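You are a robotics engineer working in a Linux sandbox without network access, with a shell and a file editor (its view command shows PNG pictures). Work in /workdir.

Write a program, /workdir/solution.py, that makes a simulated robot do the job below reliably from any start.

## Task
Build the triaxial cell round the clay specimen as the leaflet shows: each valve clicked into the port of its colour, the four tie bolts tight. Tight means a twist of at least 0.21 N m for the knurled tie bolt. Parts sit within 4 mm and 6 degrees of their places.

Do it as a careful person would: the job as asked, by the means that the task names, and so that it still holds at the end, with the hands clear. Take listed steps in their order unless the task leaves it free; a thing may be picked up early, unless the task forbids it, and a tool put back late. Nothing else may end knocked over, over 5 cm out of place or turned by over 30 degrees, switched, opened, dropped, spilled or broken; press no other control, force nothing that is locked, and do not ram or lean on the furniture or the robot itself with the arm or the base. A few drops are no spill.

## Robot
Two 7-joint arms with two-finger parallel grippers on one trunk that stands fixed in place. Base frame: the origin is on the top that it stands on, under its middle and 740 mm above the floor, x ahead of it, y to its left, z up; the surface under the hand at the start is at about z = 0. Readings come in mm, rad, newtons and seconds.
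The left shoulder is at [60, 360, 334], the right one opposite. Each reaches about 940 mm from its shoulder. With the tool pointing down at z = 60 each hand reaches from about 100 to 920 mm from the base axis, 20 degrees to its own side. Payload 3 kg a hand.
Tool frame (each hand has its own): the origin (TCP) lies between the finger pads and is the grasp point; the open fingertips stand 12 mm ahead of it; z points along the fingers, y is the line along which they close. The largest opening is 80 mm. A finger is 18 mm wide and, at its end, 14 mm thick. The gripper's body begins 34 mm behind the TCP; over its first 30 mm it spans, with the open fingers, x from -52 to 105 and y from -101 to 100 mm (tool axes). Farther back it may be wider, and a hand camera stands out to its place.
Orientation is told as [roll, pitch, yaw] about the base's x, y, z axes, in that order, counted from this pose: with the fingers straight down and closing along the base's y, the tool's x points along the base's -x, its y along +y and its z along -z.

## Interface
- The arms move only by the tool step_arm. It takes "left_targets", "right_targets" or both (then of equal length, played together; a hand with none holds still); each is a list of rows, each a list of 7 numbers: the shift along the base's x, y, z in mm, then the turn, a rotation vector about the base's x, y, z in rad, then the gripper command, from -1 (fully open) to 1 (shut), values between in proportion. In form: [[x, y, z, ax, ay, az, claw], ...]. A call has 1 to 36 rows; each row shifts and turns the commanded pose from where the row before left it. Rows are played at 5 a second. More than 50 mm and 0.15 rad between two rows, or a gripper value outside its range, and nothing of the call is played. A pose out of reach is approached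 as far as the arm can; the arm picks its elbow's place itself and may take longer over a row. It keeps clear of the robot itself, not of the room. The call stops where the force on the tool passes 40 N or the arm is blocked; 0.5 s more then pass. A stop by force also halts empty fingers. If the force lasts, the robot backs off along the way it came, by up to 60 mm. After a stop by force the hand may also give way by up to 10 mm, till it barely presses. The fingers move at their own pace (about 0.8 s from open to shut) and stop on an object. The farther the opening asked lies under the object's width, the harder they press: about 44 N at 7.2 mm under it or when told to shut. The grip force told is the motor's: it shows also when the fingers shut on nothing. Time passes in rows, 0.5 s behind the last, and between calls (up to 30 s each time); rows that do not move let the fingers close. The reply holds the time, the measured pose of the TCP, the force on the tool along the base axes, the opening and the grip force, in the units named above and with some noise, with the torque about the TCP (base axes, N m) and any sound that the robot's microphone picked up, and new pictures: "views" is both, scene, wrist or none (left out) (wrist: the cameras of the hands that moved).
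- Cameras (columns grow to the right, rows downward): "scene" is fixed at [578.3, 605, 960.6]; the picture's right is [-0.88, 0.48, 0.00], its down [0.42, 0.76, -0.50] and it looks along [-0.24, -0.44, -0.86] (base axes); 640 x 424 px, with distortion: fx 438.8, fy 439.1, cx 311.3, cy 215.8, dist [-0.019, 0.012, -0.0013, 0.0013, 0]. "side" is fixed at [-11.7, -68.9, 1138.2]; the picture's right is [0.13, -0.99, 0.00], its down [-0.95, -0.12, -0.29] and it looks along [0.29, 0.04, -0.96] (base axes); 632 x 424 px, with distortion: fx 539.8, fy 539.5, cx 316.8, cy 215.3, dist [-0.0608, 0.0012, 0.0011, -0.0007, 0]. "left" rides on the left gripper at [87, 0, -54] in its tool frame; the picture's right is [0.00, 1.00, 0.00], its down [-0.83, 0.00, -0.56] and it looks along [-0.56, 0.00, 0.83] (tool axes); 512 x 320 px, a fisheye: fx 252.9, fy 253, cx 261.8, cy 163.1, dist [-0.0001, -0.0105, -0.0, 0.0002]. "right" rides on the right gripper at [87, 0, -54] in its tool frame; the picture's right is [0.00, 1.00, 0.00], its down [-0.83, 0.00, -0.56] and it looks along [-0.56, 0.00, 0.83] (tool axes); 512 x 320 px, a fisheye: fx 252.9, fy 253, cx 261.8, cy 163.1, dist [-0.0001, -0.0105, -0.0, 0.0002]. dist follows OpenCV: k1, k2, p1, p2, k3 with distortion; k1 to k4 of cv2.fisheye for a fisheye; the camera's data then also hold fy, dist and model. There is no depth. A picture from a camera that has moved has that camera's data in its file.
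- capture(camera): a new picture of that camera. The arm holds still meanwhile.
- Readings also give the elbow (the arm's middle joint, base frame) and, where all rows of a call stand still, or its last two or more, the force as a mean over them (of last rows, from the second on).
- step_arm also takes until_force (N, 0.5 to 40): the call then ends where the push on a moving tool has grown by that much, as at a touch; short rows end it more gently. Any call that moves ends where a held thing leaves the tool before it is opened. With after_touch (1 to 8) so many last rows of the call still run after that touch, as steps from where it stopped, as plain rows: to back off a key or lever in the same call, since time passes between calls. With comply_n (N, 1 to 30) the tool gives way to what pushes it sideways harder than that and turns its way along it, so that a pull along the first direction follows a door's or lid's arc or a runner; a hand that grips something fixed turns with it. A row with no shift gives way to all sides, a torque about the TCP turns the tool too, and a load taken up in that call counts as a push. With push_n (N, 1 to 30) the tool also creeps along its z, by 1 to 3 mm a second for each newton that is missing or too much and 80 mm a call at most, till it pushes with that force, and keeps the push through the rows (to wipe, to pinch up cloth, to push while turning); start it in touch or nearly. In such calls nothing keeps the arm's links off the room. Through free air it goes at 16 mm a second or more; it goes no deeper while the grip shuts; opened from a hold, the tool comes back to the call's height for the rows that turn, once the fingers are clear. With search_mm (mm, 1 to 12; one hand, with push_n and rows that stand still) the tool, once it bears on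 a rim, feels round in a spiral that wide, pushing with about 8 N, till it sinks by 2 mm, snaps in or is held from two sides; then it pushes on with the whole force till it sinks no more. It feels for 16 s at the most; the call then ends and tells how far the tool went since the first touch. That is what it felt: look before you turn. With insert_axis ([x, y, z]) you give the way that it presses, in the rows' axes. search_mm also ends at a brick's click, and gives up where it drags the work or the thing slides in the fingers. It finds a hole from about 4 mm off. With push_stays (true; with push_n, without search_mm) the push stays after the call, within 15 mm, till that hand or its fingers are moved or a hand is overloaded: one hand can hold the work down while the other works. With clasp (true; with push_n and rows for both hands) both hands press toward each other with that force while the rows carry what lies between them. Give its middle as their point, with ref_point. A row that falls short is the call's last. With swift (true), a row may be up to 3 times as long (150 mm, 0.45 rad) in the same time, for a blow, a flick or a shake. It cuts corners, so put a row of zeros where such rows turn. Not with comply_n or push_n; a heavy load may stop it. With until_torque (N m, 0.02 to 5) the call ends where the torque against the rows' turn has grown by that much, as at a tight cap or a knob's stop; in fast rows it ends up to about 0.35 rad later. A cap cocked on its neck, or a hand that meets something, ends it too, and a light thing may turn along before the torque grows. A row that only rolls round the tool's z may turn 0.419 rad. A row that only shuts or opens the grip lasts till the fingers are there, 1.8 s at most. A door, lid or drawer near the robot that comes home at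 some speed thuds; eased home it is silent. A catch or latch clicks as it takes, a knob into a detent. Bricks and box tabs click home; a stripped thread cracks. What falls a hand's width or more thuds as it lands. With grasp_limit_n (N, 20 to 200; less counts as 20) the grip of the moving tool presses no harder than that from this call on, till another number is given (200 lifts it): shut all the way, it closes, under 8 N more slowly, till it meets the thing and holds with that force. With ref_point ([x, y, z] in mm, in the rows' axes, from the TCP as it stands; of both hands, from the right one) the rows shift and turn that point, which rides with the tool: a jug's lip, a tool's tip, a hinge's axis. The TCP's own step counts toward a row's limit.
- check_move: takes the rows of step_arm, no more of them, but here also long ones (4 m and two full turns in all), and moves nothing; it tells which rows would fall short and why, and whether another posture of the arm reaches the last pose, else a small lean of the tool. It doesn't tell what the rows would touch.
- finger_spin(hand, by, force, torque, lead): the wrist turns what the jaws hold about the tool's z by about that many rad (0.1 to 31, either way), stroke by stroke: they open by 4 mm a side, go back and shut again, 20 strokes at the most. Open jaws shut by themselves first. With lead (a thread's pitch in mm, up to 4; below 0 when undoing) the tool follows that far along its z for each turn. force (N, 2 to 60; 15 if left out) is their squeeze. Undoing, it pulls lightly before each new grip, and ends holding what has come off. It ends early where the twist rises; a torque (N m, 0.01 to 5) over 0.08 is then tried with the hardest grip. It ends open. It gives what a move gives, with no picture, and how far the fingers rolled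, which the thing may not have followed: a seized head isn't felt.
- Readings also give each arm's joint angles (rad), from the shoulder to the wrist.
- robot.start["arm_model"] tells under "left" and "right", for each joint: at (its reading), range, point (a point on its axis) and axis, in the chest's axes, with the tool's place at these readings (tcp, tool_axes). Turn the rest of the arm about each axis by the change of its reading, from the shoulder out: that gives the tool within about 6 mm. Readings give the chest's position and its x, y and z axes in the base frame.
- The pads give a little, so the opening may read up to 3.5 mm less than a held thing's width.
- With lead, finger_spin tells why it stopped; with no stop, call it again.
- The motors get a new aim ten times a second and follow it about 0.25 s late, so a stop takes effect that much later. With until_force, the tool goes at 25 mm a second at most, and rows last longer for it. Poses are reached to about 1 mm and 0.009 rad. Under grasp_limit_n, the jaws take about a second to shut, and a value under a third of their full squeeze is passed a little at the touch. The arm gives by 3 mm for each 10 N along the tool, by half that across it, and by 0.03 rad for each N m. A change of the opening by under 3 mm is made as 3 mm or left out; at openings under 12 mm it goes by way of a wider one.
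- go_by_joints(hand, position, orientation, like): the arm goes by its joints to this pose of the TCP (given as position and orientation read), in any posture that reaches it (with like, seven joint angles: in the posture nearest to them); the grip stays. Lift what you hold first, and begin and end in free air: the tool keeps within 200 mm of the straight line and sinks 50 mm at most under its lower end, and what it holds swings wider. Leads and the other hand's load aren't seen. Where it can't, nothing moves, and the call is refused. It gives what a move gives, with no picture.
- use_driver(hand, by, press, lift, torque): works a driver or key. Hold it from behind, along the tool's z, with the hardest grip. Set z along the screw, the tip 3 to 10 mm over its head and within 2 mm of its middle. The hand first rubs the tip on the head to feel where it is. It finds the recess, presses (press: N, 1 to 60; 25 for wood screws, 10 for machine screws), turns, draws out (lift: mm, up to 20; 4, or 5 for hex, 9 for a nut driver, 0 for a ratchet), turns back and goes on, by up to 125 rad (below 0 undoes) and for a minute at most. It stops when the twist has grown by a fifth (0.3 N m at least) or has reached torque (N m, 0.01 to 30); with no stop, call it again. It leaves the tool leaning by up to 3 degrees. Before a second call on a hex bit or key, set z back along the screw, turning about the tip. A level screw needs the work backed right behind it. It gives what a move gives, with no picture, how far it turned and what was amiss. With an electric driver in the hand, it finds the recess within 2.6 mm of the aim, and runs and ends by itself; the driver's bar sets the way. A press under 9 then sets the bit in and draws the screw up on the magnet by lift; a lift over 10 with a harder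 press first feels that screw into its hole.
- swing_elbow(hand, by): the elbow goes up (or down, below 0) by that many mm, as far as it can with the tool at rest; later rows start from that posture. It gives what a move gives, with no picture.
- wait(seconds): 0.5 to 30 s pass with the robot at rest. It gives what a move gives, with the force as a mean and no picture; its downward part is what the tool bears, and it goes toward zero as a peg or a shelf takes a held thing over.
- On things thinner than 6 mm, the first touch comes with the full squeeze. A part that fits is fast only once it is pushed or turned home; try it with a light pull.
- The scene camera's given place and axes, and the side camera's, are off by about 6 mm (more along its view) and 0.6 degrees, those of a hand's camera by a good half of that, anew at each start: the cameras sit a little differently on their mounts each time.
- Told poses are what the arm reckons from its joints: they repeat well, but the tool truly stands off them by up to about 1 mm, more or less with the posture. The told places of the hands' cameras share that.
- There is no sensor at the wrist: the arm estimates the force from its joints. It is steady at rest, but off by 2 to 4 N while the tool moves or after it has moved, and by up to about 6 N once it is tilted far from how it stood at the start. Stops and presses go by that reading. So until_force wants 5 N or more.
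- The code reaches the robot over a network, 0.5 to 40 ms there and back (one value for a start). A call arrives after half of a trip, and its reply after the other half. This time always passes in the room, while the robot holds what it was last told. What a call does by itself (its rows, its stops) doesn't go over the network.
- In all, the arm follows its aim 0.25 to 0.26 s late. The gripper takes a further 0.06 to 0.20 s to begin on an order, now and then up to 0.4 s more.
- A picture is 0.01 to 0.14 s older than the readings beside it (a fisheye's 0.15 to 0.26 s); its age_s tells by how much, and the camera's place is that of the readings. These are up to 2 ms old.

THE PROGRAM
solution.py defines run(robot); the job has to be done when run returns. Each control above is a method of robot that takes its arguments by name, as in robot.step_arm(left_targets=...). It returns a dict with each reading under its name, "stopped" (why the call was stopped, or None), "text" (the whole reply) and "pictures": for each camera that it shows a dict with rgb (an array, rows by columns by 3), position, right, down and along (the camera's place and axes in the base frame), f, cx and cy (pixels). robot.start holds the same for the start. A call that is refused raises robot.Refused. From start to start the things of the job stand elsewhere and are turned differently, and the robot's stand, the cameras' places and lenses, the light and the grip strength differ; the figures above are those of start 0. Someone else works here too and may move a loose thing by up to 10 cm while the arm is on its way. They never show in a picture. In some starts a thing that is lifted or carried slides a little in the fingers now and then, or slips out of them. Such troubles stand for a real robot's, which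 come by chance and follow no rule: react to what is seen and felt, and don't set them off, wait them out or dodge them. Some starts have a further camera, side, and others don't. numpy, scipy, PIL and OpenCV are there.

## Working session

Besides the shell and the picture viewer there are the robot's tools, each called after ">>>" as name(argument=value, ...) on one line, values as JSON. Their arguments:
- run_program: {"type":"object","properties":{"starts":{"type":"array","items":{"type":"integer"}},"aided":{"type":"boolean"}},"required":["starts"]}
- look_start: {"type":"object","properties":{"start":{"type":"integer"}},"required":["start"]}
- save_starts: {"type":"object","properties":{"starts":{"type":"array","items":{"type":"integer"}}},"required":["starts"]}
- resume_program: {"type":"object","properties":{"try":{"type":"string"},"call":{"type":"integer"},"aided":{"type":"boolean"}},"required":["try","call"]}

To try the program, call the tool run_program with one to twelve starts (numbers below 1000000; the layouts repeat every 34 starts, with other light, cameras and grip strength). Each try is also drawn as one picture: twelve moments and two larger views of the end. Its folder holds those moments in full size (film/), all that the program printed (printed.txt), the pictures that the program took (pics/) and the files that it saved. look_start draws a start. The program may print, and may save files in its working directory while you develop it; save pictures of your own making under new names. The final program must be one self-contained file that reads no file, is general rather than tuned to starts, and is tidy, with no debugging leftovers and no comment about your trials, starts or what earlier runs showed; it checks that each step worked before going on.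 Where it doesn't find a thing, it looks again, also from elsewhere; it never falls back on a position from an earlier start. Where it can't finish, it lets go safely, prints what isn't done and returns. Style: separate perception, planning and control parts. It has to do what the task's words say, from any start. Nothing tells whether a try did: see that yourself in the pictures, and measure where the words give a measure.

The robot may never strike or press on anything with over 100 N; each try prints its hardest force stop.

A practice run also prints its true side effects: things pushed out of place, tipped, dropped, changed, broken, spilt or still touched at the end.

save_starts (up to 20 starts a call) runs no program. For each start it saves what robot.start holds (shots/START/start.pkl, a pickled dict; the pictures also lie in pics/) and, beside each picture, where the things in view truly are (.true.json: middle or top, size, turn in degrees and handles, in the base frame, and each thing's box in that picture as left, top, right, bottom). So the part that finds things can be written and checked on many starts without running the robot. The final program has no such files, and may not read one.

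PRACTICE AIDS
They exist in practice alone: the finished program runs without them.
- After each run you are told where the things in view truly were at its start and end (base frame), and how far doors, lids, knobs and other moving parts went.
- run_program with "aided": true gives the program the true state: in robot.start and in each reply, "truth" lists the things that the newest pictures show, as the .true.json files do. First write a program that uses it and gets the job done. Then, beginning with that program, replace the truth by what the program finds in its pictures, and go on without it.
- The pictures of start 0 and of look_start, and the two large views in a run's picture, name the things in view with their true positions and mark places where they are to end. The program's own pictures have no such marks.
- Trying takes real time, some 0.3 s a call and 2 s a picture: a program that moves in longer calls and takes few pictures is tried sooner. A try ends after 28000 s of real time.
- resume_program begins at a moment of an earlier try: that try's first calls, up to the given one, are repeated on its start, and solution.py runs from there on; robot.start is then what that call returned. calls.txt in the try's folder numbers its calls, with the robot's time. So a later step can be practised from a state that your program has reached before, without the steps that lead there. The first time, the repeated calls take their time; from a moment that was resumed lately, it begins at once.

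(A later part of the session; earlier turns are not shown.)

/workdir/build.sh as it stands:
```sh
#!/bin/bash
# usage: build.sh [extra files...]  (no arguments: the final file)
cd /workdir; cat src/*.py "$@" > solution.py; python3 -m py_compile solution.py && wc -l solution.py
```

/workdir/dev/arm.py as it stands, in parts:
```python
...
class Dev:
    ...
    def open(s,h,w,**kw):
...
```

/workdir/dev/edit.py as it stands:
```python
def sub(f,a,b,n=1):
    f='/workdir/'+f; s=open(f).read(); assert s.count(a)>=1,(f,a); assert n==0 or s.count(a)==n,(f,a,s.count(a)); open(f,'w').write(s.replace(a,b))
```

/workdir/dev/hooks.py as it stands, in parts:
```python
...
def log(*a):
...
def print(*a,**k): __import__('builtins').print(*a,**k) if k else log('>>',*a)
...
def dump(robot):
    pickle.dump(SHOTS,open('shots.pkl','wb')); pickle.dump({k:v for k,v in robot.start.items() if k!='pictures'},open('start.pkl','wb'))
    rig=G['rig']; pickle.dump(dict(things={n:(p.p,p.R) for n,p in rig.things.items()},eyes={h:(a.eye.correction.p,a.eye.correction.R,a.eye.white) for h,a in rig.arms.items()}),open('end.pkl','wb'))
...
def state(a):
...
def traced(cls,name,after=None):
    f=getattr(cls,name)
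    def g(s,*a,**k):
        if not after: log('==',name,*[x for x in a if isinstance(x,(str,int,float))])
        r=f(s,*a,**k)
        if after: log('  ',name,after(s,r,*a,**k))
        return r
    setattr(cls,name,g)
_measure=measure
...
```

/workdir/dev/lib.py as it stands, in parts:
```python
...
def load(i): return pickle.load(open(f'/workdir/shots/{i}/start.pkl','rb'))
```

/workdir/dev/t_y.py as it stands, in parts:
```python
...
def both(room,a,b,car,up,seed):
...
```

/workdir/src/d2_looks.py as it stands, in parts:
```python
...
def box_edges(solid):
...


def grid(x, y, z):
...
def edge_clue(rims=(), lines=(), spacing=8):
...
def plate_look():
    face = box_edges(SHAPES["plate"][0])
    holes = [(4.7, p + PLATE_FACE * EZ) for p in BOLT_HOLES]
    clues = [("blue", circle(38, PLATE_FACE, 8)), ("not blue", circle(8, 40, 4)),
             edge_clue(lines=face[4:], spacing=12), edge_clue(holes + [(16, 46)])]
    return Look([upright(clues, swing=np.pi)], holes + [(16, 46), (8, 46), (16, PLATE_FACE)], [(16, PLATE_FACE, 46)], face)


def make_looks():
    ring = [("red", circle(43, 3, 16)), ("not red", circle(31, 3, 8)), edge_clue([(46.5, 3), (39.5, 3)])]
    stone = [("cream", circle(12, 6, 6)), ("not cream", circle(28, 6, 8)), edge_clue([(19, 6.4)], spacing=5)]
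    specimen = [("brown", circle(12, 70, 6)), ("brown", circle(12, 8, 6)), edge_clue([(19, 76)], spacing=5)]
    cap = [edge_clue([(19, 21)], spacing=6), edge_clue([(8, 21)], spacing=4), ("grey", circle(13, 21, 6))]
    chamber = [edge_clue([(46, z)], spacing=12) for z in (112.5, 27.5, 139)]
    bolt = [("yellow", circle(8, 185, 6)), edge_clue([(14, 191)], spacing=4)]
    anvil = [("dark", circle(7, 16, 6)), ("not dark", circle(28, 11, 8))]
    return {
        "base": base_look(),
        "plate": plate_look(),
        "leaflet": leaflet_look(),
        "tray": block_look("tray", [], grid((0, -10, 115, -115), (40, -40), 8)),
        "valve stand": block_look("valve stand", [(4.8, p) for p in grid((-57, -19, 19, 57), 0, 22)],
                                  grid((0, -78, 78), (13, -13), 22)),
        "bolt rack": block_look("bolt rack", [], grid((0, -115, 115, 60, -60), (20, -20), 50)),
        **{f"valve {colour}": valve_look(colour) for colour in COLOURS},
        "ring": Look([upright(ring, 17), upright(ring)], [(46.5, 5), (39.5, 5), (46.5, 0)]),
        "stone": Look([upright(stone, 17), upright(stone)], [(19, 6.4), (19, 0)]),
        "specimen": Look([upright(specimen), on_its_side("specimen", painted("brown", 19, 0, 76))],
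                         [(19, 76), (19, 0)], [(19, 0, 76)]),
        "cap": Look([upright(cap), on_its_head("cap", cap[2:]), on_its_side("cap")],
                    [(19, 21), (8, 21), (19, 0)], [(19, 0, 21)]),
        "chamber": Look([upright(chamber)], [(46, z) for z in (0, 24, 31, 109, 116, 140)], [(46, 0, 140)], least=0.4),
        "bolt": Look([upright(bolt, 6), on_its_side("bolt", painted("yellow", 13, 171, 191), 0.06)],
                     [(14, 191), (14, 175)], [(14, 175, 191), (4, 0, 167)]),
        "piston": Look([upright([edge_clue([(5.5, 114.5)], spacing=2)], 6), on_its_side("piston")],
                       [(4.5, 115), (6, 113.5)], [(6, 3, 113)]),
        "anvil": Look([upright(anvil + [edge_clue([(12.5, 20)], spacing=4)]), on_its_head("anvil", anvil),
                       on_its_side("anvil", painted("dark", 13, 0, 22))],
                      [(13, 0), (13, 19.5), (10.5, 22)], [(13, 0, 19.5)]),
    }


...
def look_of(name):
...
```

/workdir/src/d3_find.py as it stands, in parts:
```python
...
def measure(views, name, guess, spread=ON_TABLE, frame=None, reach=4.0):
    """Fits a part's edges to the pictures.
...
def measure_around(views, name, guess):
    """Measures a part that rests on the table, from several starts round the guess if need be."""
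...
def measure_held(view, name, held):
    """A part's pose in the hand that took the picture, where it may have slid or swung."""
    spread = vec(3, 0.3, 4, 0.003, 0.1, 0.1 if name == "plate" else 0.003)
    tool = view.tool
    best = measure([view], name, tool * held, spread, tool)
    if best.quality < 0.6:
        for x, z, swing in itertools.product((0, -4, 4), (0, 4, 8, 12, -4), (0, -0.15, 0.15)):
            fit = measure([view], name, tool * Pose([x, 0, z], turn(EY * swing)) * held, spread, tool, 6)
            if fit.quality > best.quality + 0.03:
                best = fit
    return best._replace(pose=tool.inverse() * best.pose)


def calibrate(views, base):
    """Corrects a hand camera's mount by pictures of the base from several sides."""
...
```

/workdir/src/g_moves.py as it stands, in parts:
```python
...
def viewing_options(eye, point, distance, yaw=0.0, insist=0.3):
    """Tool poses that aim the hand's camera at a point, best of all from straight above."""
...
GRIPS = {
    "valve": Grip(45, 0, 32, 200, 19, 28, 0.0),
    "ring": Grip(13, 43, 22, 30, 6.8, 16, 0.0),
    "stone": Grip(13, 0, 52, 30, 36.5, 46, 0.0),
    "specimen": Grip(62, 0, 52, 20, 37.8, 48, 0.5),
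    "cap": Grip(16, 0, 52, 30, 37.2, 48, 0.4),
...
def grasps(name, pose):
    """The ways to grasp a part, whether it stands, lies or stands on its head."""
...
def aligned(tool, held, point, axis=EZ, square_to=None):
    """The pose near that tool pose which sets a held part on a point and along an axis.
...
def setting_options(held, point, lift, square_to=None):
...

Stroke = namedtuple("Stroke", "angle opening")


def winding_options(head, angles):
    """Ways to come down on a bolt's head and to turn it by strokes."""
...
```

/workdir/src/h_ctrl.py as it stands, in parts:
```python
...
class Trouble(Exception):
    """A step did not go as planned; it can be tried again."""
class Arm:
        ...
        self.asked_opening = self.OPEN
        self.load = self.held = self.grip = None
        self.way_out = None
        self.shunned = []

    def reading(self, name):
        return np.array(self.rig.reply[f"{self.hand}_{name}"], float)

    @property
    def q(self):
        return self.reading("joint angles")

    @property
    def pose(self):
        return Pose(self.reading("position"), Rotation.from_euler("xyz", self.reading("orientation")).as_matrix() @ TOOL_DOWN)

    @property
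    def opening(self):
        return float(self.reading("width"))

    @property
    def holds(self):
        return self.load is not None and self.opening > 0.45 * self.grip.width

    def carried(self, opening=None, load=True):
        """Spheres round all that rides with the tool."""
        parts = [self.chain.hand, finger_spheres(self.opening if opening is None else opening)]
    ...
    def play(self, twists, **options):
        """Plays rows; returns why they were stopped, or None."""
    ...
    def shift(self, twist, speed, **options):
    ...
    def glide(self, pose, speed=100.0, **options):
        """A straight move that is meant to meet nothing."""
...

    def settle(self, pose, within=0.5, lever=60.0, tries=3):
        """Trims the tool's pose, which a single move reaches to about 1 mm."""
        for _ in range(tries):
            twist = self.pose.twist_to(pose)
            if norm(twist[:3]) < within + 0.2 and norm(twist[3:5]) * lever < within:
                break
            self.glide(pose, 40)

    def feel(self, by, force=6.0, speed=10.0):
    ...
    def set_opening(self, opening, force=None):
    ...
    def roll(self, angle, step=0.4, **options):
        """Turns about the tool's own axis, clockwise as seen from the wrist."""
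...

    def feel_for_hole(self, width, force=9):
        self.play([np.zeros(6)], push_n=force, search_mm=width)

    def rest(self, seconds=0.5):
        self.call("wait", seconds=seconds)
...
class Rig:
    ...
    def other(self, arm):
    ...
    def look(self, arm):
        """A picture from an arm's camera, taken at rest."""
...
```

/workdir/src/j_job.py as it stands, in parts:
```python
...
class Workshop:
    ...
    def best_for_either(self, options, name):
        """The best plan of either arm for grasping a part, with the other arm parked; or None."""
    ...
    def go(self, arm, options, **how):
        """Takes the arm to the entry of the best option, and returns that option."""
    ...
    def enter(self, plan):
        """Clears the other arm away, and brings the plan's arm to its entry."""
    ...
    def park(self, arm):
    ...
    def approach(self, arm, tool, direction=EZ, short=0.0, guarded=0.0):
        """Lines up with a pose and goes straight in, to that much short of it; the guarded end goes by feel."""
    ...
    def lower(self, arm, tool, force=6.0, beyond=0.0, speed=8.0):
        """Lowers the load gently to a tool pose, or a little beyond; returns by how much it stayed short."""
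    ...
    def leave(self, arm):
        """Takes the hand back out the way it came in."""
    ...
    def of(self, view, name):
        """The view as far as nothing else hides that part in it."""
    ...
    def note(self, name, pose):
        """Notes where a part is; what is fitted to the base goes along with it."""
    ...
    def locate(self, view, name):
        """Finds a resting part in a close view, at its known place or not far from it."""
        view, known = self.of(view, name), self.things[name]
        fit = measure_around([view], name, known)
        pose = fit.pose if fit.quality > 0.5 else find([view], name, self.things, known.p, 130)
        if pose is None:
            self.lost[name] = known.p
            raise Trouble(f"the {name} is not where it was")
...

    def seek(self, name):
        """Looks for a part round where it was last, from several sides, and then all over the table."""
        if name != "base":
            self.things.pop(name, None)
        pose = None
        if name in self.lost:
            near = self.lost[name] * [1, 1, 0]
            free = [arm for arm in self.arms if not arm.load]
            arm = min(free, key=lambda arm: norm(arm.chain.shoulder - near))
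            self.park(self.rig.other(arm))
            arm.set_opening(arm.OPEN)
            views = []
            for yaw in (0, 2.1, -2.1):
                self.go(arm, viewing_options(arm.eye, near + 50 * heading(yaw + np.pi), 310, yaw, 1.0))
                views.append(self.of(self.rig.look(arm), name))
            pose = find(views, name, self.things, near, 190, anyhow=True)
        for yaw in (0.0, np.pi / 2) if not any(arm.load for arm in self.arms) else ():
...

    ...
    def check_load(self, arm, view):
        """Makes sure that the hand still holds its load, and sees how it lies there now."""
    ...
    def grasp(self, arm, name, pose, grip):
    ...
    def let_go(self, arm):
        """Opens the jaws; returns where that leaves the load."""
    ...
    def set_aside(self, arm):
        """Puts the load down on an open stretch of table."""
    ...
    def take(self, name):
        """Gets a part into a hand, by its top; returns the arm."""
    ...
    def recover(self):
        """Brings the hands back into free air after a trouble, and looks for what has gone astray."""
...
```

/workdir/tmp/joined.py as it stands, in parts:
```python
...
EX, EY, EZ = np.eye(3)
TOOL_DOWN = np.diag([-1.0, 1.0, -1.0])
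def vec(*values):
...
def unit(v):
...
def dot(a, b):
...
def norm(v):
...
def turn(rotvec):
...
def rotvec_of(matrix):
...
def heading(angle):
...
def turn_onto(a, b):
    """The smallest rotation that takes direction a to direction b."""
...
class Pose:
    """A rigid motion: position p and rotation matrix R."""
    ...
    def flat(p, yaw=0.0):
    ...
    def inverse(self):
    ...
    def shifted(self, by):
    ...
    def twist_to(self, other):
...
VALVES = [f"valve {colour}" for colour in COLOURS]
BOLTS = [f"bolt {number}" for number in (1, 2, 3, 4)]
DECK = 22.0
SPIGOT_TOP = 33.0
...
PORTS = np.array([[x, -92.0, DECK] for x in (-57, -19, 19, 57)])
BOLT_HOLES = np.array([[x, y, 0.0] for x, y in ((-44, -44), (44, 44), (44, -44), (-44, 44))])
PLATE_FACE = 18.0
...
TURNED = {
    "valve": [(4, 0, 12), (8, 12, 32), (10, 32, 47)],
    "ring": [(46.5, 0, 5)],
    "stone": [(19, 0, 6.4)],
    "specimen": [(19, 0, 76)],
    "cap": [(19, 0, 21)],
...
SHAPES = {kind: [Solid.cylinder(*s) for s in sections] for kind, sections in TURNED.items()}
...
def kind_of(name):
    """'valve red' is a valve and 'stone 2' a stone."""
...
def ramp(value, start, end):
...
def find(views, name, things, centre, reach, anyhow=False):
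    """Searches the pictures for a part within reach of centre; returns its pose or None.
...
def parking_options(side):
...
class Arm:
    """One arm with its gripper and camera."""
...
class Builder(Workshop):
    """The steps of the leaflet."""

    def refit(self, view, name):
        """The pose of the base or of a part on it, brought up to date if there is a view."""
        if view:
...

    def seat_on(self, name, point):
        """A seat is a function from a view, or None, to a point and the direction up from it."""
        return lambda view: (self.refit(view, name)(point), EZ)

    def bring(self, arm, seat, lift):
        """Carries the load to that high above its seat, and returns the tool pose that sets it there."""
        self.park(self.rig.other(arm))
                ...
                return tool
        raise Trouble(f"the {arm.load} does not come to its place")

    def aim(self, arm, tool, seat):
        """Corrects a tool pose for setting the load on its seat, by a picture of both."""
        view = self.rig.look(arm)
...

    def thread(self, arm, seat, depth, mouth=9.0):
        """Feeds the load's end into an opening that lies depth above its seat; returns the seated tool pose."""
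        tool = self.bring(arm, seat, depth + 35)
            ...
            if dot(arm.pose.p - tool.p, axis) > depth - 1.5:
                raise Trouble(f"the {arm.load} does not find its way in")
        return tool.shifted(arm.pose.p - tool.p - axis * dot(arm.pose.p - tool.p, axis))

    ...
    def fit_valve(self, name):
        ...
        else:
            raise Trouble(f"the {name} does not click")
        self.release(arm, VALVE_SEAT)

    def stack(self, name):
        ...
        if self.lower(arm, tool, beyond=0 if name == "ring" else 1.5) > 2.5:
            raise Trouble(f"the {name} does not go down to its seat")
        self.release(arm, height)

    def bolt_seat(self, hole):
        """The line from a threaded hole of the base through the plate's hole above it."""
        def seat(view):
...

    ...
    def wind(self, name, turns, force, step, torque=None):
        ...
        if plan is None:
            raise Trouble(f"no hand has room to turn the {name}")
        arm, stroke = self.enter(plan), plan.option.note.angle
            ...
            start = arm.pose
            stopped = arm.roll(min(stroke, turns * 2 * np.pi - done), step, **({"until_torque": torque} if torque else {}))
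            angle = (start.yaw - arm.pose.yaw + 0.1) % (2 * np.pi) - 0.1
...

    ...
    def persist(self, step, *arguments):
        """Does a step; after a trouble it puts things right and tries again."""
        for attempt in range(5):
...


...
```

View /workdir/runs/022_start28/film.png

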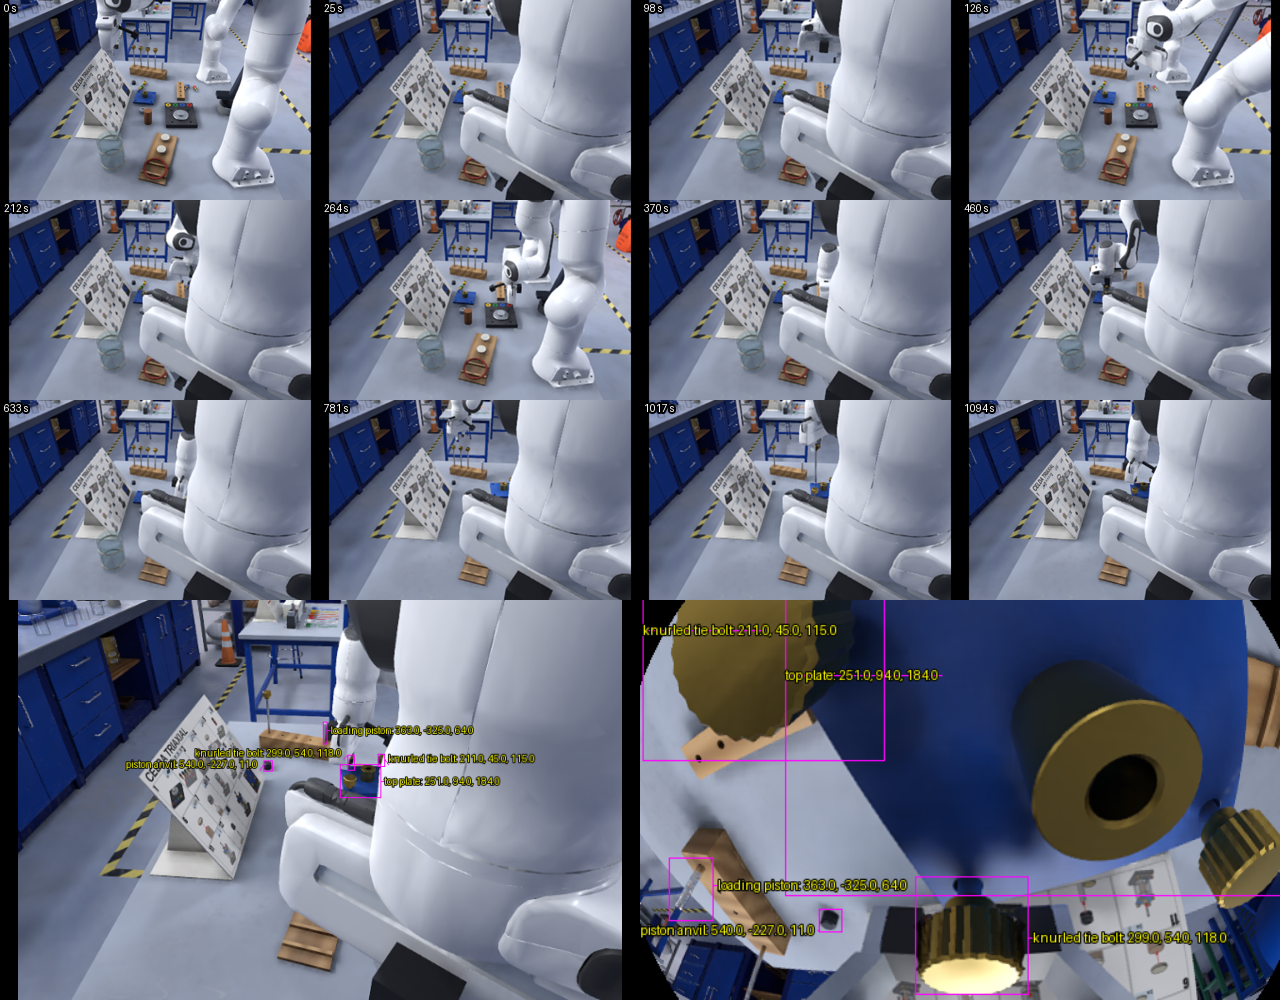

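```bash
cd /workdir && cp -r src tmp/src_ctx5 && cat > tmp/e1.py <<'EOF'
import sys; sys.path.insert(0,'/workdir/dev')
from edit import sub
f='src/d2_looks.py'
sub(f,'''    holes = [(4.7, p + PLATE_FACE * EZ) for p in BOLT_HOLES]''','''    holes = [(4.6, p + PLATE_FACE * EZ) for p in BOLT_HOLES]''')
sub(f,'''    face = box_edges(SHAPES["plate"][0])
''','''    face = box_edges(SHAPES["plate"][0])[4:]
''')
sub(f,'edge_clue(lines=face[4:], spacing=12)','edge_clue(lines=face, spacing=12)')
sub(f,'[(16, 46), (8, 46), (16, PLATE_FACE)]','[(16, 46), (7.1, 46), (16, PLATE_FACE)]')
sub(f,'edge_clue([(8, 21)], spacing=4)','edge_clue([(8.85, 21)], spacing=4)')
sub(f,'[(19, 21), (8, 21), (19, 0)]','[(19, 21), (8.85, 21), (19, 0)]')
sub(f,'for z in (112.5, 27.5, 139)','for z in (115.7, 25, 140)')
sub(f,'(0, 24, 31, 109, 116, 140)','(0, 25, 35.5, 105.7, 115.7, 140)')
sub(f,'[(46.5, 5), (39.5, 5), (46.5, 0)]','[(46.5, 4.7), (39.9, 4.7)]')
sub(f,'''[(14, 191), (14, 175)], [(14, 175, 191), (4, 0, 167)]''','''[(13.75, 191), (13.75, 175)], [(13.75, 175, 191), (4, 0, 167)]''')

f='src/d3_find.py'
sub(f,'''    spread = vec(3, 0.3, 4, 0.003, 0.1, 0.1 if name == "plate" else 0.003)
    tool = view.tool
    best = measure([view], name, tool * held, spread, tool)
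    if best.quality < 0.6:
        for x, z, swing in itertools.product((0, -4, 4), (0, 4, 8, 12, -4), (0, -0.15, 0.15)):
            fit = measure([view], name, tool * Pose([x, 0, z], turn(EY * swing)) * held, spread, tool, 6)
            if fit.quality > best.quality + 0.03:
                best = fit
    return best._replace(pose=tool.inverse() * best.pose)
''','''    tool = view.tool
    hangs = kind_of(name) in ("bolt", "piston") and held.axis[2] < -0.9
    turns = vec(0.003, 0.0 if hangs else 0.1, 0.1 if name == "plate" else 0.003)
    best = measure([view], name, tool * held, vec(1, 0.3, 0.15, turns), tool)
    if best.quality < look_of(name).least + 0.1 or norm(best.pose.p - tool(held.p)) > 2.5:
        for x, z, swing in itertools.product((0, -4, 4), (0, 4, 8, 12, -4), (0,) if hangs else (0, -0.15, 0.15)):
            fit = measure([view], name, tool * Pose([x, 0, z], turn(EY * swing)) * held, vec(3, 0.3, 4, turns), tool, 6)
            if fit.quality > best.quality + 0.03:
                best = fit
    return best._replace(pose=tool.inverse() * best.pose)
''')
sub(f,'''    """A part's pose in the hand that took the picture, where it may have slid or swung."""''',
'''    """A part's pose in the hand that took the picture, where it may have slid or swung.

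    The swing of a long rod that hangs from the hand does not show; it is left to be felt.
    """''')

f='src/g_moves.py'
sub(f,'''Stroke = namedtuple("Stroke", "angle opening")
''','''def swung(pose, pivot, point, by):
    """The pose turned about a pivot, so that a point which rides with it is shifted by that much."""
    R = turn_onto(point - pivot, point + by - pivot)
    return Pose(pivot + R @ (pose.p - pivot), R @ pose.R)


def likeliest_spot(misses, spread, catch=1.0):
    """Where to try next for a hole that lies within spread (x, y) of nought and was missed at those spots."""
    spots = grid(*np.outer(spread, np.linspace(-4, 4, 33)), 0)[:, :2]
    belief = np.exp(-norm(spots / spread) ** 1.5)
    for miss in misses:
        belief *= 0.03 + ramp(norm(spots - miss), 0.6 * catch, 1.4 * catch)
    return spots[(ramp(cdist(spots, spots), 1.4 * catch, 0.6 * catch) @ belief).argmax()]


Stroke = namedtuple("Stroke", "angle opening")
''')

f='src/h_ctrl.py'
sub(f,'''    def settle(self, pose, within=0.5, lever=60.0, tries=3):
        """Trims the tool's pose, which a single move reaches to about 1 mm."""
        for _ in range(tries):
            twist = self.pose.twist_to(pose)
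            if norm(twist[:3]) < within + 0.2 and norm(twist[3:5]) * lever < within:
                break
            self.glide(pose, 40)
''','''    def settle(self, pose, within=0.7):
        """Trims the tool's pose, which a single move reaches to about 1 mm, with most care for the load's end."""
        end = self.held.p if self.load else np.zeros(3)
        for _ in range(3):
            twist = self.pose.twist_to(pose)
            if norm(self.pose(end) - pose(end)) < within and norm(twist[:3]) < 1 and norm(twist[3:]) < 0.012:
                break
            self.glide(pose, 40)
''')
sub(f,'''    def feel_for_hole(self, width, force=9):
        self.play([np.zeros(6)], push_n=force, search_mm=width)

''','')
sub(f,'''    @property
    def holds(self):''','''    @property
    def force(self):
        return self.reading("wrist_force")

    @property
    def twist(self):
        """The torque against a clockwise turn of the tool."""
        return -dot(self.reading("ft_torque"), self.pose.axis)

    @property
    def holds(self):''')

f='src/j_job.py'
sub(f,'''        pose = fit.pose if fit.quality > 0.5 else find([view], name, self.things, known.p, 130)''',
'''        pose = fit.pose if fit.quality > look_of(name).least - 0.05 else find([view], name, self.things, known.p, 130)''')
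sub(f,'''    def seek(self, name):
        """Looks for a part round where it was last, from several sides, and then all over the table."""
        if name != "base":
            self.things.pop(name, None)
        pose = None
        if name in self.lost:
            near = self.lost[name] * [1, 1, 0]
            free = [arm for arm in self.arms if not arm.load]
            arm = min(free, key=lambda arm: norm(arm.chain.shoulder - near))
            self.park(self.rig.other(arm))
            arm.set_opening(arm.OPEN)
            views = []
            for yaw in (0, 2.1, -2.1):
                self.go(arm, viewing_options(arm.eye, near + 50 * heading(yaw + np.pi), 310, yaw, 1.0))
                views.append(self.of(self.rig.look(arm), name))
            pose''','''    def view_from(self, point, distance, yaw):
        """A picture of a point, taken by the nearest free hand."""
        arm = min((arm for arm in self.arms if not arm.load), key=lambda arm: norm(arm.chain.shoulder - point))
        self.park(self.rig.other(arm))
        arm.set_opening(arm.OPEN)
        self.go(arm, viewing_options(arm.eye, point, distance, yaw, 1.0))
        return self.rig.look(arm)

    def seek(self, name):
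        """Looks for a part round where it was last, from several sides, and then all over the table."""
        if name != "base":
            self.things.pop(name, None)
        pose = None
        if name in self.lost:
            near = self.lost[name] * [1, 1, 0]
            views = [self.of(self.view_from(near - 50 * heading(yaw), 310, yaw), name) for yaw in (0, 2.1, -2.1)]
            pose''')
EOF
python3 tmp/e1.py
cat > src/k_steps.py <<'EOF'
# Where each stacked part's underside comes to rest, and the height that it must clear to get there.
SEATS = {"ring": (22.0, 44), "stone 1": (44.0, 44), "specimen": (50.4, 50.4), "stone 2": (126.4, 126.4),
         "cap": (132.8, 132.8), "chamber": (27.0, 154), "plate": (161.0, 167)}
PLATE_TOP = SEATS["plate"][0] + PLATE_FACE
BUSH_TOP = 207.0
VALVE_SEAT = 12.0
THREAD_START, THREAD_END, PITCH = 19.3, 11.5, 1.25
PISTON_SEAT = 147.0
ANVIL_SOCKET = 6.5
IN_PLACE = vec(3, 3, 0.3, 0, 0, 0.05)


class Builder(Workshop):
    """The steps of the leaflet."""

    def __init__(self, robot):
        super().__init__(robot)
        self.wound = dict.fromkeys(BOLTS, 0.0)
        self.attempt = 0

    # ---- setting a part on the cell ----

    def refit(self, view, name):
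        """The pose of the base or of a part on it, brought up to date if there is a view."""
        if view:
            self.locate(view, "base")
            if name not in ("base", "chamber"):
                fit = measure([self.of(view, name)], name, self.things[name], IN_PLACE)
                if fit.quality > 0.4:
                    self.things[name] = fit.pose
        return self.things[name]

    def seat_on(self, name, height, point=(0, 0, 0)):
        """A seat is a function from a view, or None, to a point and the direction up from it."""
        return lambda view: (vec(self.refit(view, name)(point)[:2], height), EZ)

    def bring(self, arm, seat, lift):
        """Carries the load to that high above its seat, and returns the tool pose that sets it there."""
        self.park(self.rig.other(arm))
        beneath = [name for name in ["base"] + self.fitted if kind_of(name) not in ("valve", "bolt")]
        for _ in range(3):
            yaw = self.things["base"].yaw if arm.load == "plate" else None
            planned = self.go(arm, setting_options(arm.held, seat(None)[0], lift, yaw), without=beneath, load=False).way[0]
            tool = self.aim(arm, planned, seat)
            change = planned.twist_to(tool)
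            if norm(change[:3]) < 12 and norm(change[3:]) < 0.2:
                return tool
        raise Trouble(f"the {arm.load} does not come to its place")

    def aim(self, arm, tool, seat):
        """Corrects a tool pose for setting the load on its seat, by a picture of both."""
        view = self.rig.look(arm)
        self.check_load(arm, view)
        point, axis = seat(view)
        return aligned(tool, arm.held, point, axis, self.things["base"].yaw if arm.load == "plate" else None)

    def hover(self, arm, seat, depth):
        """Brings the load to just above what lies depth above its seat; returns the seated tool pose."""
        first = self.bring(arm, seat, depth + 35)
        self.approach(arm, first, first.R @ arm.held.axis, depth + 8)
        tool = self.aim(arm, first, seat)
        if norm(tool.p - first.p) > 12:
            raise Trouble(f"the {arm.load} or its place has moved")
        return tool

    def dab(self, arm, tool, sink, pivot=None):
        """Dabs round an opening with the load's end until that sinks in; returns how far off it went in.

        At the tool pose the end is thought to be level with the opening's rim.  Once in, it sinks
        freely by sink.  With a pivot, the load is swung about that point instead of being shifted.
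        """
        end, up = tool(arm.held.p), tool.R @ arm.held.axis
        axes = np.array([np.cross(tool.R[:, 1], up), tool.R[:, 1], up])
        spread = vec(0.7 + norm(arm.held.p) / 250, 0.7) * (1 + self.attempt / 3)
        rim, touches = 0.0, []
        for _ in range(25):
            offset = likeliest_spot([t[:2] for t in touches if t[2] > rim - sink / 2], spread) @ axes[:2]
            trial = tool.shifted(offset) if pivot is None else swung(tool, pivot, end, offset)
            arm.settle(trial.shifted((rim + (2.5 if touches else 4)) * up), 0.5)
            self.lower(arm, trial.shifted((rim - sink - 1) * up))
            touch = axes @ (arm.pose(arm.held.p) - end)
            if touch[2] < rim - sink / 2:
                return touch[:2] @ axes[:2]
            rim = max(rim, touch[2])
            touches.append(touch)
            arm.glide(arm.pose.shifted((rim + 2.5 - touch[2]) * up), 20)
        raise Trouble(f"the {arm.load} does not find its way in")

    def thread(self, arm, seat, depth, sink):
        """Feeds the load's end into an opening that lies depth above its seat; returns the seated tool pose."""
        tool = self.hover(arm, seat, depth)
        return tool.shifted(self.dab(arm, tool.shifted(depth * tool.R @ arm.held.axis), sink))

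    def feed_rod(self, arm, seat, depth, short):
        """Feeds a long rod through the plate, to that much short of its seat; returns the seated tool pose.

        Where its end goes in tells how it hangs in the fingers.
        """
        tool = self.hover(arm, seat, depth)
        point, up, closing = tool(arm.held.p), tool.R @ arm.held.axis, tool.R[:, 1]
        offset = 0.8 * self.dab(arm, tool.shifted(depth * up), 8.0)
        aside = closing * dot(offset, closing)
        arm.held = tool.inverse() * swung(tool * arm.held, tool.p, point, aside - offset)
        tool = aligned(tool, arm.held, point + aside, up)
        arm.settle(tool.shifted(dot(arm.pose.p - tool.p, up) * up))
        for height in np.linspace(depth - 10, short, int(depth / 50) + 1)[1:]:
            if self.lower(arm, tool.shifted(height * up), 10, speed=25) > 3:
                raise Trouble(f"the {arm.load} sticks in the plate")
        return tool

    def release(self, arm, height):
        """Lets go of a part on the cell; returns a picture of it from where the hand has come to."""
        name, pose = arm.load, self.let_go(arm)
        self.things[name] = Pose.flat(vec(pose.p[:2], height), pose.yaw)
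        self.fitted.append(name)
        self.leave(arm)
        return self.rig.look(arm)

    def inspect(self, name, view, allowed):
        """Makes sure that a part sits on the cell's axis; if not, it counts as not fitted."""
        for yaw in (0.0, 2.1, None):
            if view:
                self.locate(view, "base")
                fit = measure_around([self.of(view, name)], name, self.things[name])
                if fit.quality > look_of(name).least - 0.05:
                    break
            if yaw is None:
                self.fitted.remove(name)
                self.lost[name] = self.things[name].p
                raise Trouble(f"the {name} is not on the cell")
            view = self.view_from(self.things[name].p, 260, yaw)
        self.things[name] = fit.pose
        marks = BOLT_HOLES if name == "plate" else np.zeros((1, 3))
        off = cdist(fit.pose(marks)[:, :2], self.things["base"](marks)[:, :2]).min(1).max()
        if off > min(allowed + 0.5 * self.attempt, 3.5):
            self.fitted.remove(name)
            raise Trouble(f"the {name} sits {off:.1f} mm off")

    # ---- the steps ----

    def fit_valve(self, name):
        arm = self.take(name)
        self.rig.sounds.clear()
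        tool = self.thread(arm, self.seat_on("base", VALVE_SEAT, PORTS[VALVES.index(name)]), DECK + 0.6 - VALVE_SEAT, 3.4)
        unloaded = arm.force[2]
        for _ in range(14):
            if any("snap" in sound for sound in self.rig.sounds):
                return self.release(arm, VALVE_SEAT)
            if arm.force[2] - unloaded > 29 or arm.shift(vec(0.6 * (tool.p - arm.pose.p)[:2], -1.8, 0, 0, 0), 10):
                break
        raise Trouble(f"the {name} does not click")

    def fit_valves(self):
        """Fits the valves, each time the one that is easiest to grasp."""
        failures = {name: 0 for name in VALVES if name not in self.fitted}
        while failures:
            plans = {name: self.best_for_either(grasps(name, self.things[name]), name)
                     for name in failures if name in self.things}
            name = min(failures, key=lambda name: 100 * failures[name] + (plans[name].cost if plans.get(name) else 50))
            try:
                self.persist(self.fit_valve, name, attempts=3)
                del failures[name]
            except Trouble:
                failures[name] += 1
                self.empty_hands()
                if failures[name] == 3:
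                    raise

    def stack(self, name):
        view = None
        if name not in self.fitted:
            arm = self.take(name)
            height, clears = SEATS[name]
            let_go_at = SPIGOT_TOP + 0.7 if name == "ring" else height
            tool = self.hover(arm, self.seat_on("chamber" if name == "plate" else "base", let_go_at), clears - let_go_at)
            for level in sorted({clears - let_go_at + 3.5, 12 if name == "chamber" else 3.5}, reverse=True):
                if self.lower(arm, tool.shifted(level * EZ), 8 if level > 4 else 6, speed=25 if name == "chamber" else 8) > 3:
                    raise Trouble(f"something is in the way of the {name}")
                arm.settle(tool.shifted(level * EZ), 0.5)
            if self.lower(arm, tool, beyond=0 if name == "ring" else 1.5) > 2.5:
                raise Trouble(f"the {name} does not go down to its seat")
            view = self.release(arm, height)
        self.inspect(name, view, 3.0 if name == "ring" else 2.0)

    def bolt_seat(self, hole):
        """The line from a threaded hole of the base through the plate's hole above it."""
        def seat(view):
            above = self.refit(view, "plate")(BOLT_HOLES + PLATE_FACE * EZ)
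            thread = self.things["base"](hole + THREAD_START * EZ)
            return thread, unit(above[norm(above - thread).argmin()] - thread)
        return seat

    def insert_bolt(self, name):
        arm = self.take(name)
        lead_in = DECK - THREAD_START
        tool = self.feed_rod(arm, self.bolt_seat(BOLT_HOLES[BOLTS.index(name)]), PLATE_TOP - THREAD_START, lead_in + 5)
        bolt = tool * arm.held
        self.dab(arm, tool.shifted(lead_in * bolt.axis), lead_in, bolt((PLATE_TOP - 5 - THREAD_START) * EZ))
        self.wound[name] = 0.0
        self.release(arm, THREAD_START)

    def wind(self, name, until, force, step, torque=None):
        """Screws a bolt down until it has made so many turns in all, or resists with that torque.

        Returns the angle that it took, or None if it did not resist.
        """
        if name not in self.fitted:
            self.insert_bolt(name)
        grip, before = GRIPS["bolt"], self.wound[name]
        head = self.things[name](grip.height * EZ)
        plan = self.best_for_either(winding_options(head, (2.0,) if before > 11 * np.pi else (4.4, 3.2, 2.0)), name)
        if plan is None:
            raise Trouble(f"no hand has room to turn the {name}")
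        arm = self.enter(plan)
        tool = plan.option.way[-2].shifted(self.refit(self.rig.look(arm), name)(grip.height * EZ) - head)
        self.approach(arm, tool, guarded=22)
        while True:
            arm.set_opening(0, force)
            start, held = arm.pose, abs(arm.opening - grip.width) < 3
            stroke = min(plan.option.note.angle, until * 2 * np.pi - self.wound[name])
            stopped = held and arm.roll(stroke, step, **({"until_torque": torque} if torque else {}))
            angle = (start.yaw - arm.pose.yaw + 0.1) % (2 * np.pi) - 0.1
            arm.log_state()
            arm.set_opening(grip.release)
            if not held or (stopped and not torque):
                raise Trouble(f"the {name} does not turn")
            self.wound[name] += angle
            tip = self.things[name].p
            sunk = (max(THREAD_START - PITCH * self.wound[name] / (2 * np.pi), THREAD_END) - tip[2]) * EZ
            tool, self.things[name] = tool.shifted(sunk), self.things[name].shifted(sunk)
            if stopped or self.wound[name] > until * 2 * np.pi - 0.2:
                break
            arm.roll(-angle)
            arm.settle(tool)
        self.leave(arm)
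        return self.wound[name] - before if stopped else None

    def tighten(self):
        """Runs the bolts down and draws them tight crosswise, round by round."""
        for name in BOLTS:
            self.persist(self.wind, name, 4.8, 20, 0.4)
        for name in BOLTS:
            self.persist(self.wind, name, 8, 200, 0.12, 0.15)
        for _ in range(2):
            for name in BOLTS:
                self.persist(self.wind, name, 8, 200, 0.06, 0.3)

    def fit_piston(self, name):
        view = None
        if name not in self.fitted:
            arm = self.take(name)
            tool = self.feed_rod(arm, self.seat_on("plate", PISTON_SEAT), BUSH_TOP - PISTON_SEAT, 12)
            arm.settle(tool.shifted(12 * EZ))
            if self.lower(arm, tool, 5, beyond=5, speed=5) > 4:
                raise Trouble("the piston does not reach the cap's recess")
            view = self.release(arm, (arm.pose * arm.held).p[2])

    def fit_anvil(self, name):
        view = None
        if name not in self.fitted:
            arm = self.take(name)
            height = self.things["piston"].p[2] + TURNED["piston"][0][2] - ANVIL_SOCKET
            self.thread(arm, self.seat_on("plate", height), ANVIL_SOCKET, ANVIL_SOCKET - 1)
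            view = self.release(arm, height)
        self.inspect(name, view, 3.0)

    # ---- the whole ----

    def persist(self, step, *arguments, attempts=6):
        """Does a step; after a trouble it puts things right and tries again."""
        for self.attempt in range(attempts):
            try:
                if self.attempt:
                    self.recover()
                return step(*arguments)
            except Trouble as trouble:
                print(f"Trouble: {trouble}.")
                if self.attempt == attempts - 1:
                    raise

    def empty_hands(self):
        """Gets the hands out of the work, and puts down on the table what they hold."""
        self.lost.clear()
        self.recover()
        for arm in self.arms:
            if arm.load:
                self.set_aside(arm)

    def stand_back(self):
        self.empty_hands()
        for arm in self.arms:
            self.park(arm)

    def steps(self):
        """The leaflet's steps in their order, each with its title."""
        def tried(step, *arguments):
            return lambda: self.persist(step, *arguments)

        return [("finding the parts", tried(self.get_bearings)), ("valves", self.fit_valves),
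                *[(name, tried(self.stack, name)) for name in SEATS],
                *[(name, tried(self.insert_bolt, name)) for name in BOLTS], ("tightening", self.tighten),
                ("piston", tried(self.fit_piston, "piston")), ("anvil", tried(self.fit_anvil, "anvil"))]


def run(robot):
    job = Builder(robot)
    steps = job.steps()
    try:
        while steps:
            steps[0][1]()
            steps.pop(0)
        print("The cell is built.")
    except Trouble:
        print("Not done:", ", ".join(title for title, _ in steps))
    try:
        job.persist(job.stand_back, attempts=3)
    except Trouble:
        print("The arms could not be taken back to their places of rest.")
EOF
grep -n "" runs/022_start28/calls.txt | awk -F'[ :]' '1' | grep -n " 73[6-9]\.\| 74[01]\." | cut -c1-200; head -3 runs/022_start28/calls.txt | cut -c1-200
```

```text
559:559:559 736.3 s step_arm
560:560:560 737.6 s step_arm
561:561:561 738.8 s step_arm
562:562:562 739.8 s wait
563:563:563 739.8 s capture
564:564:564 741.5 s step_arm
1 1.6 s go_by_joints
2 2.3 s step_arm
3 3.9 s go_by_joints
```

```bash
cd /workdir && cat >> dev/hooks.py <<'EOF'
# snapshots for resuming
SNAPS=[]
def freeze(x):
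    if isinstance(x,Pose): return ('Pose',x.p,x.R)
    if isinstance(x,(Grip,WayOut)): return (type(x).__name__,*map(freeze,x))
    if isinstance(x,dict): return {k:freeze(v) for k,v in x.items()}
    if isinstance(x,list): return [freeze(v) for v in x]
    return x
def thaw(x):
    if isinstance(x,tuple) and x and isinstance(x[0],str): return globals()[x[0]](*map(thaw,x[1:]))
    if isinstance(x,dict): return {k:thaw(v) for k,v in x.items()}
    if isinstance(x,list): return [thaw(v) for v in x]
    return x
def snapshot(j,title):
    SNAPS.append(freeze(dict(clock=j.rig.reply.get('clock',0),title=title,things=j.things,job={k:v for k,v in vars(j).items() if k not in('rig','things','arms')},
      arms={a.hand:dict(arm={k:v for k,v in vars(a).items() if k not in('rig','robot','chain','eye','hand')},eye=dict(vars(a.eye),mounts=a.eye.mounts[-3:])) for a in j.arms})))
    pickle.dump(SNAPS,open('snaps.pkl','wb'))
def restore(j,s):
    s=thaw(s); j.things.update(s['things']); vars(j).update(s['job'])
    for a in j.arms: vars(a).update(s['arms'][a.hand]['arm']); vars(a.eye).update(s['arms'][a.hand]['eye'])
_persist=Builder.persist
def _persist2(j,step,*a,**k):
    snapshot(j,' '.join([getattr(step,'title',step.__name__),*map(str,a)])); return _persist(j,step,*a,**k)
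Builder.persist=_persist2
class Resumed:
    def __init__(s,robot,d):
        s._r=robot; s.start={**pickle.load(open(d+'/start.pkl','rb')),**robot.start,'pictures':{}}
    def __getattr__(s,k): return getattr(s._r,k)
def resume(pattern,clock,first,prepare=None):
    global _run
    import glob
    d=sorted(glob.glob('/workdir/runs/'+pattern))[-1]
    def go(robot):
        j=Builder(Resumed(robot,d)); G['start']=j.rig.robot.start
        if prepare: prepare(j,d)
        else: restore(j,[s for s in pickle.load(open(d+'/snaps.pkl','rb')) if abs(s['clock']-clock)<0.06][-1])
        if callable(first): return first(j)
        steps=j.steps(); steps=steps[[t for t,_ in steps].index(first):]
        for t,s in steps: s()
        log('all done'); j.stand_back()
    _run=go
EOF
python3 - <<'EOF'
import sys; sys.path.insert(0,'/workdir/dev')
from edit import sub
sub('dev/hooks.py',"pickle.dump({k:v for k,v in robot.start.items() if k!='pictures'}","pickle.dump({k:v for k,v in G.get('start',robot.start).items() if k!='pictures'}")
sub('dev/hooks.py',"    setattr(cls,name,g)","    g.title=name; setattr(cls,name,g)")
EOF
cat > tmp/x.py <<'EOF'
traced(Workshop,'calibrate',lambda s,f,arm:f"{arm.hand} q{f.quality:.2f} {f.pose.p} {np.degrees(f.pose.yaw):.2f} {arm.eye.correction.p} {np.degrees(rotvec_of(arm.eye.correction.R))}")
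traced(Workshop,'best_for_either',lambda s,p,*a,**k: p and f"{p.hand} cost {p.cost:.1f} own {p.option.cost:.1f}")
for n in('fit_valve','set_aside','stack','hand_over','insert_bolt','wind','fit_piston','fit_anvil','seek','recover'): traced(Builder,n)
traced(Builder,'wind',lambda s,r,*a,**k:f'angle {r} total turns {s.wound[a[0]]/2/np.pi:.2f}')
traced(Builder,'lower',lambda s,r,arm,tool,*a,**k:f'short {r:.1f} end off {(arm.pose(arm.held.p)-tool(arm.held.p)).round(1)} end {arm.pose(arm.held.p).round(1)}')
traced(Builder,'dab',lambda s,r,*a,**k:f'in at {r}')
Arm.log_state=lambda a: log('    state',state(a),f'twist {a.twist:.2f}')
EOF
cat > tmp/glides.py <<'EOF'
_glide=Arm.glide
def _glide2(s,pose,*a,**k):
    b=s.pose.twist_to(pose); _glide(s,pose,*a,**k); e=s.held.p if s.load else np.zeros(3)
    log('      glide',sys._getframe(1).f_code.co_name,(b*vec(1,1,1,1e3,1e3,1e3)).round(1),'->',(s.pose.twist_to(pose)*vec(1,1,1,1e3,1e3,1e3)).round(1),'end',(pose(e)-s.pose(e)).round(1))
Arm.glide=_glide2
EOF
cat > tmp/r.py <<'EOF'
def prep(j,d):
    S=pickle.load(open(d+'/shots.pkl','rb')); e=pickle.load(open(d+'/end.pkl','rb'))
    j.things.update({n:Pose(*t) for n,t in S[89]['things'].items()}); j.fitted=VALVES+list(SEATS)
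    for a in j.arms:
        for x in [x for x in S if x['cam']==a.hand][-20:]:
            z=x['state']; a.eye.note(Pose(z[a.hand+'_position'],Rotation.from_euler('xyz',z[a.hand+'_orientation']).as_matrix()@TOOL_DOWN),x['pic'])
        a.eye.correction=Pose(*e['eyes'][a.hand][:2]); a.eye.white=e['eyes'][a.hand][2]; a.eye.calibrated=True; a.asked_opening=a.opening
    j.parked['left']=j.arms[0].q; j.parked['right']=j.plans(j.arms[1],parking_options(-1))[0].entry
resume('022_start28',739.8,'bolt 1',prep)
EOF
./build.sh dev/hooks.py tmp/x.py tmp/glides.py tmp/r.py; python3 -c "import solution"; rm -f log.txt
```

```text
2422 solution.py
```

>>> resume_program(try="022_start28", call=563, aided=true)

```text
start 28: the program ran to its end; ended at 2093 s after 924 calls; force stops 0; side effects: none; picture: runs/023_start28/film.png
truly, at the start (base frame, mm): cell base middle [253.0, 69.0, 22.0], turned 4.0 degrees; porous stone middle [336.0, 312.0, 20.0], turned -101.0 degrees; porous stone middle [322.0, 243.0, 20.0], turned -101.0 degrees; clay specimen middle [410.0, 130.0, 38.0], turned 143.0 degrees; specimen top cap middle [446.0, 53.0, 11.0], turned -131.0 degrees; seal ring middle [354.0, 405.0, 20.0], turned -101.0 degrees; clear chamber middle [519.0, 383.0, 70.0], turned 89.0 degrees; top plate middle [448.0, -67.0, 23.0], turned -93.0 degrees; loading piston middle [363.0, -325.0, 64.0], turned -105.0 degrees; piston anvil middle [540.0, -227.0, 11.0], turned -155.0 degrees; red valve middle [152.0, -191.0, 9.0], turned -177.0 degrees; blue valve middle [205.0, -203.0, 9.0], turned -11.0 degrees; green valve middle [491.0, -168.0, 9.0], turned -29.0 degrees; yellow valve middle [472.0, -237.0, 9.0], turned -16.0 degrees; knurled tie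 bolt middle [411.0, -338.0, 102.0], turned -105.0 degrees; knurled tie bolt middle [460.0, -351.0, 102.0], turned -105.0 degrees
truly, at the end (base frame, mm): cell base middle [253.0, 70.0, 22.0], turned 5.0 degrees; porous stone middle [248.0, 94.0, 47.0], turned -101.0 degrees; porous stone middle [251.0, 94.0, 130.0], turned -100.0 degrees; clay specimen middle [251.0, 94.0, 88.0], turned 158.0 degrees; specimen top cap middle [250.0, 94.0, 143.0], turned -116.0 degrees; seal ring middle [251.0, 94.0, 25.0], turned -116.0 degrees; clear chamber middle [251.0, 93.0, 97.0], turned 60.0 degrees; top plate middle [251.0, 93.0, 184.0], turned -85.0 degrees; loading piston middle [363.0, -325.0, 64.0], turned -105.0 degrees; piston anvil middle [540.0, -227.0, 11.0], turned -155.0 degrees; red valve middle [201.0, -2.0, 36.0], turned -165.0 degrees; blue valve middle [239.0, 1.0, 35.0], turned 165.0 degrees; green valve middle [277.0, 4.0, 35.0], turned 164.0 degrees; yellow valve middle [315.0, 7.0, 35.0], turned -171.0 degrees; knurled tie bolt middle [211.0, 47.0, 107.0], turned -155.0 degrees; knurled tie bolt middle [298.0, 54.0, 107.0], turned 4.0 degrees
```

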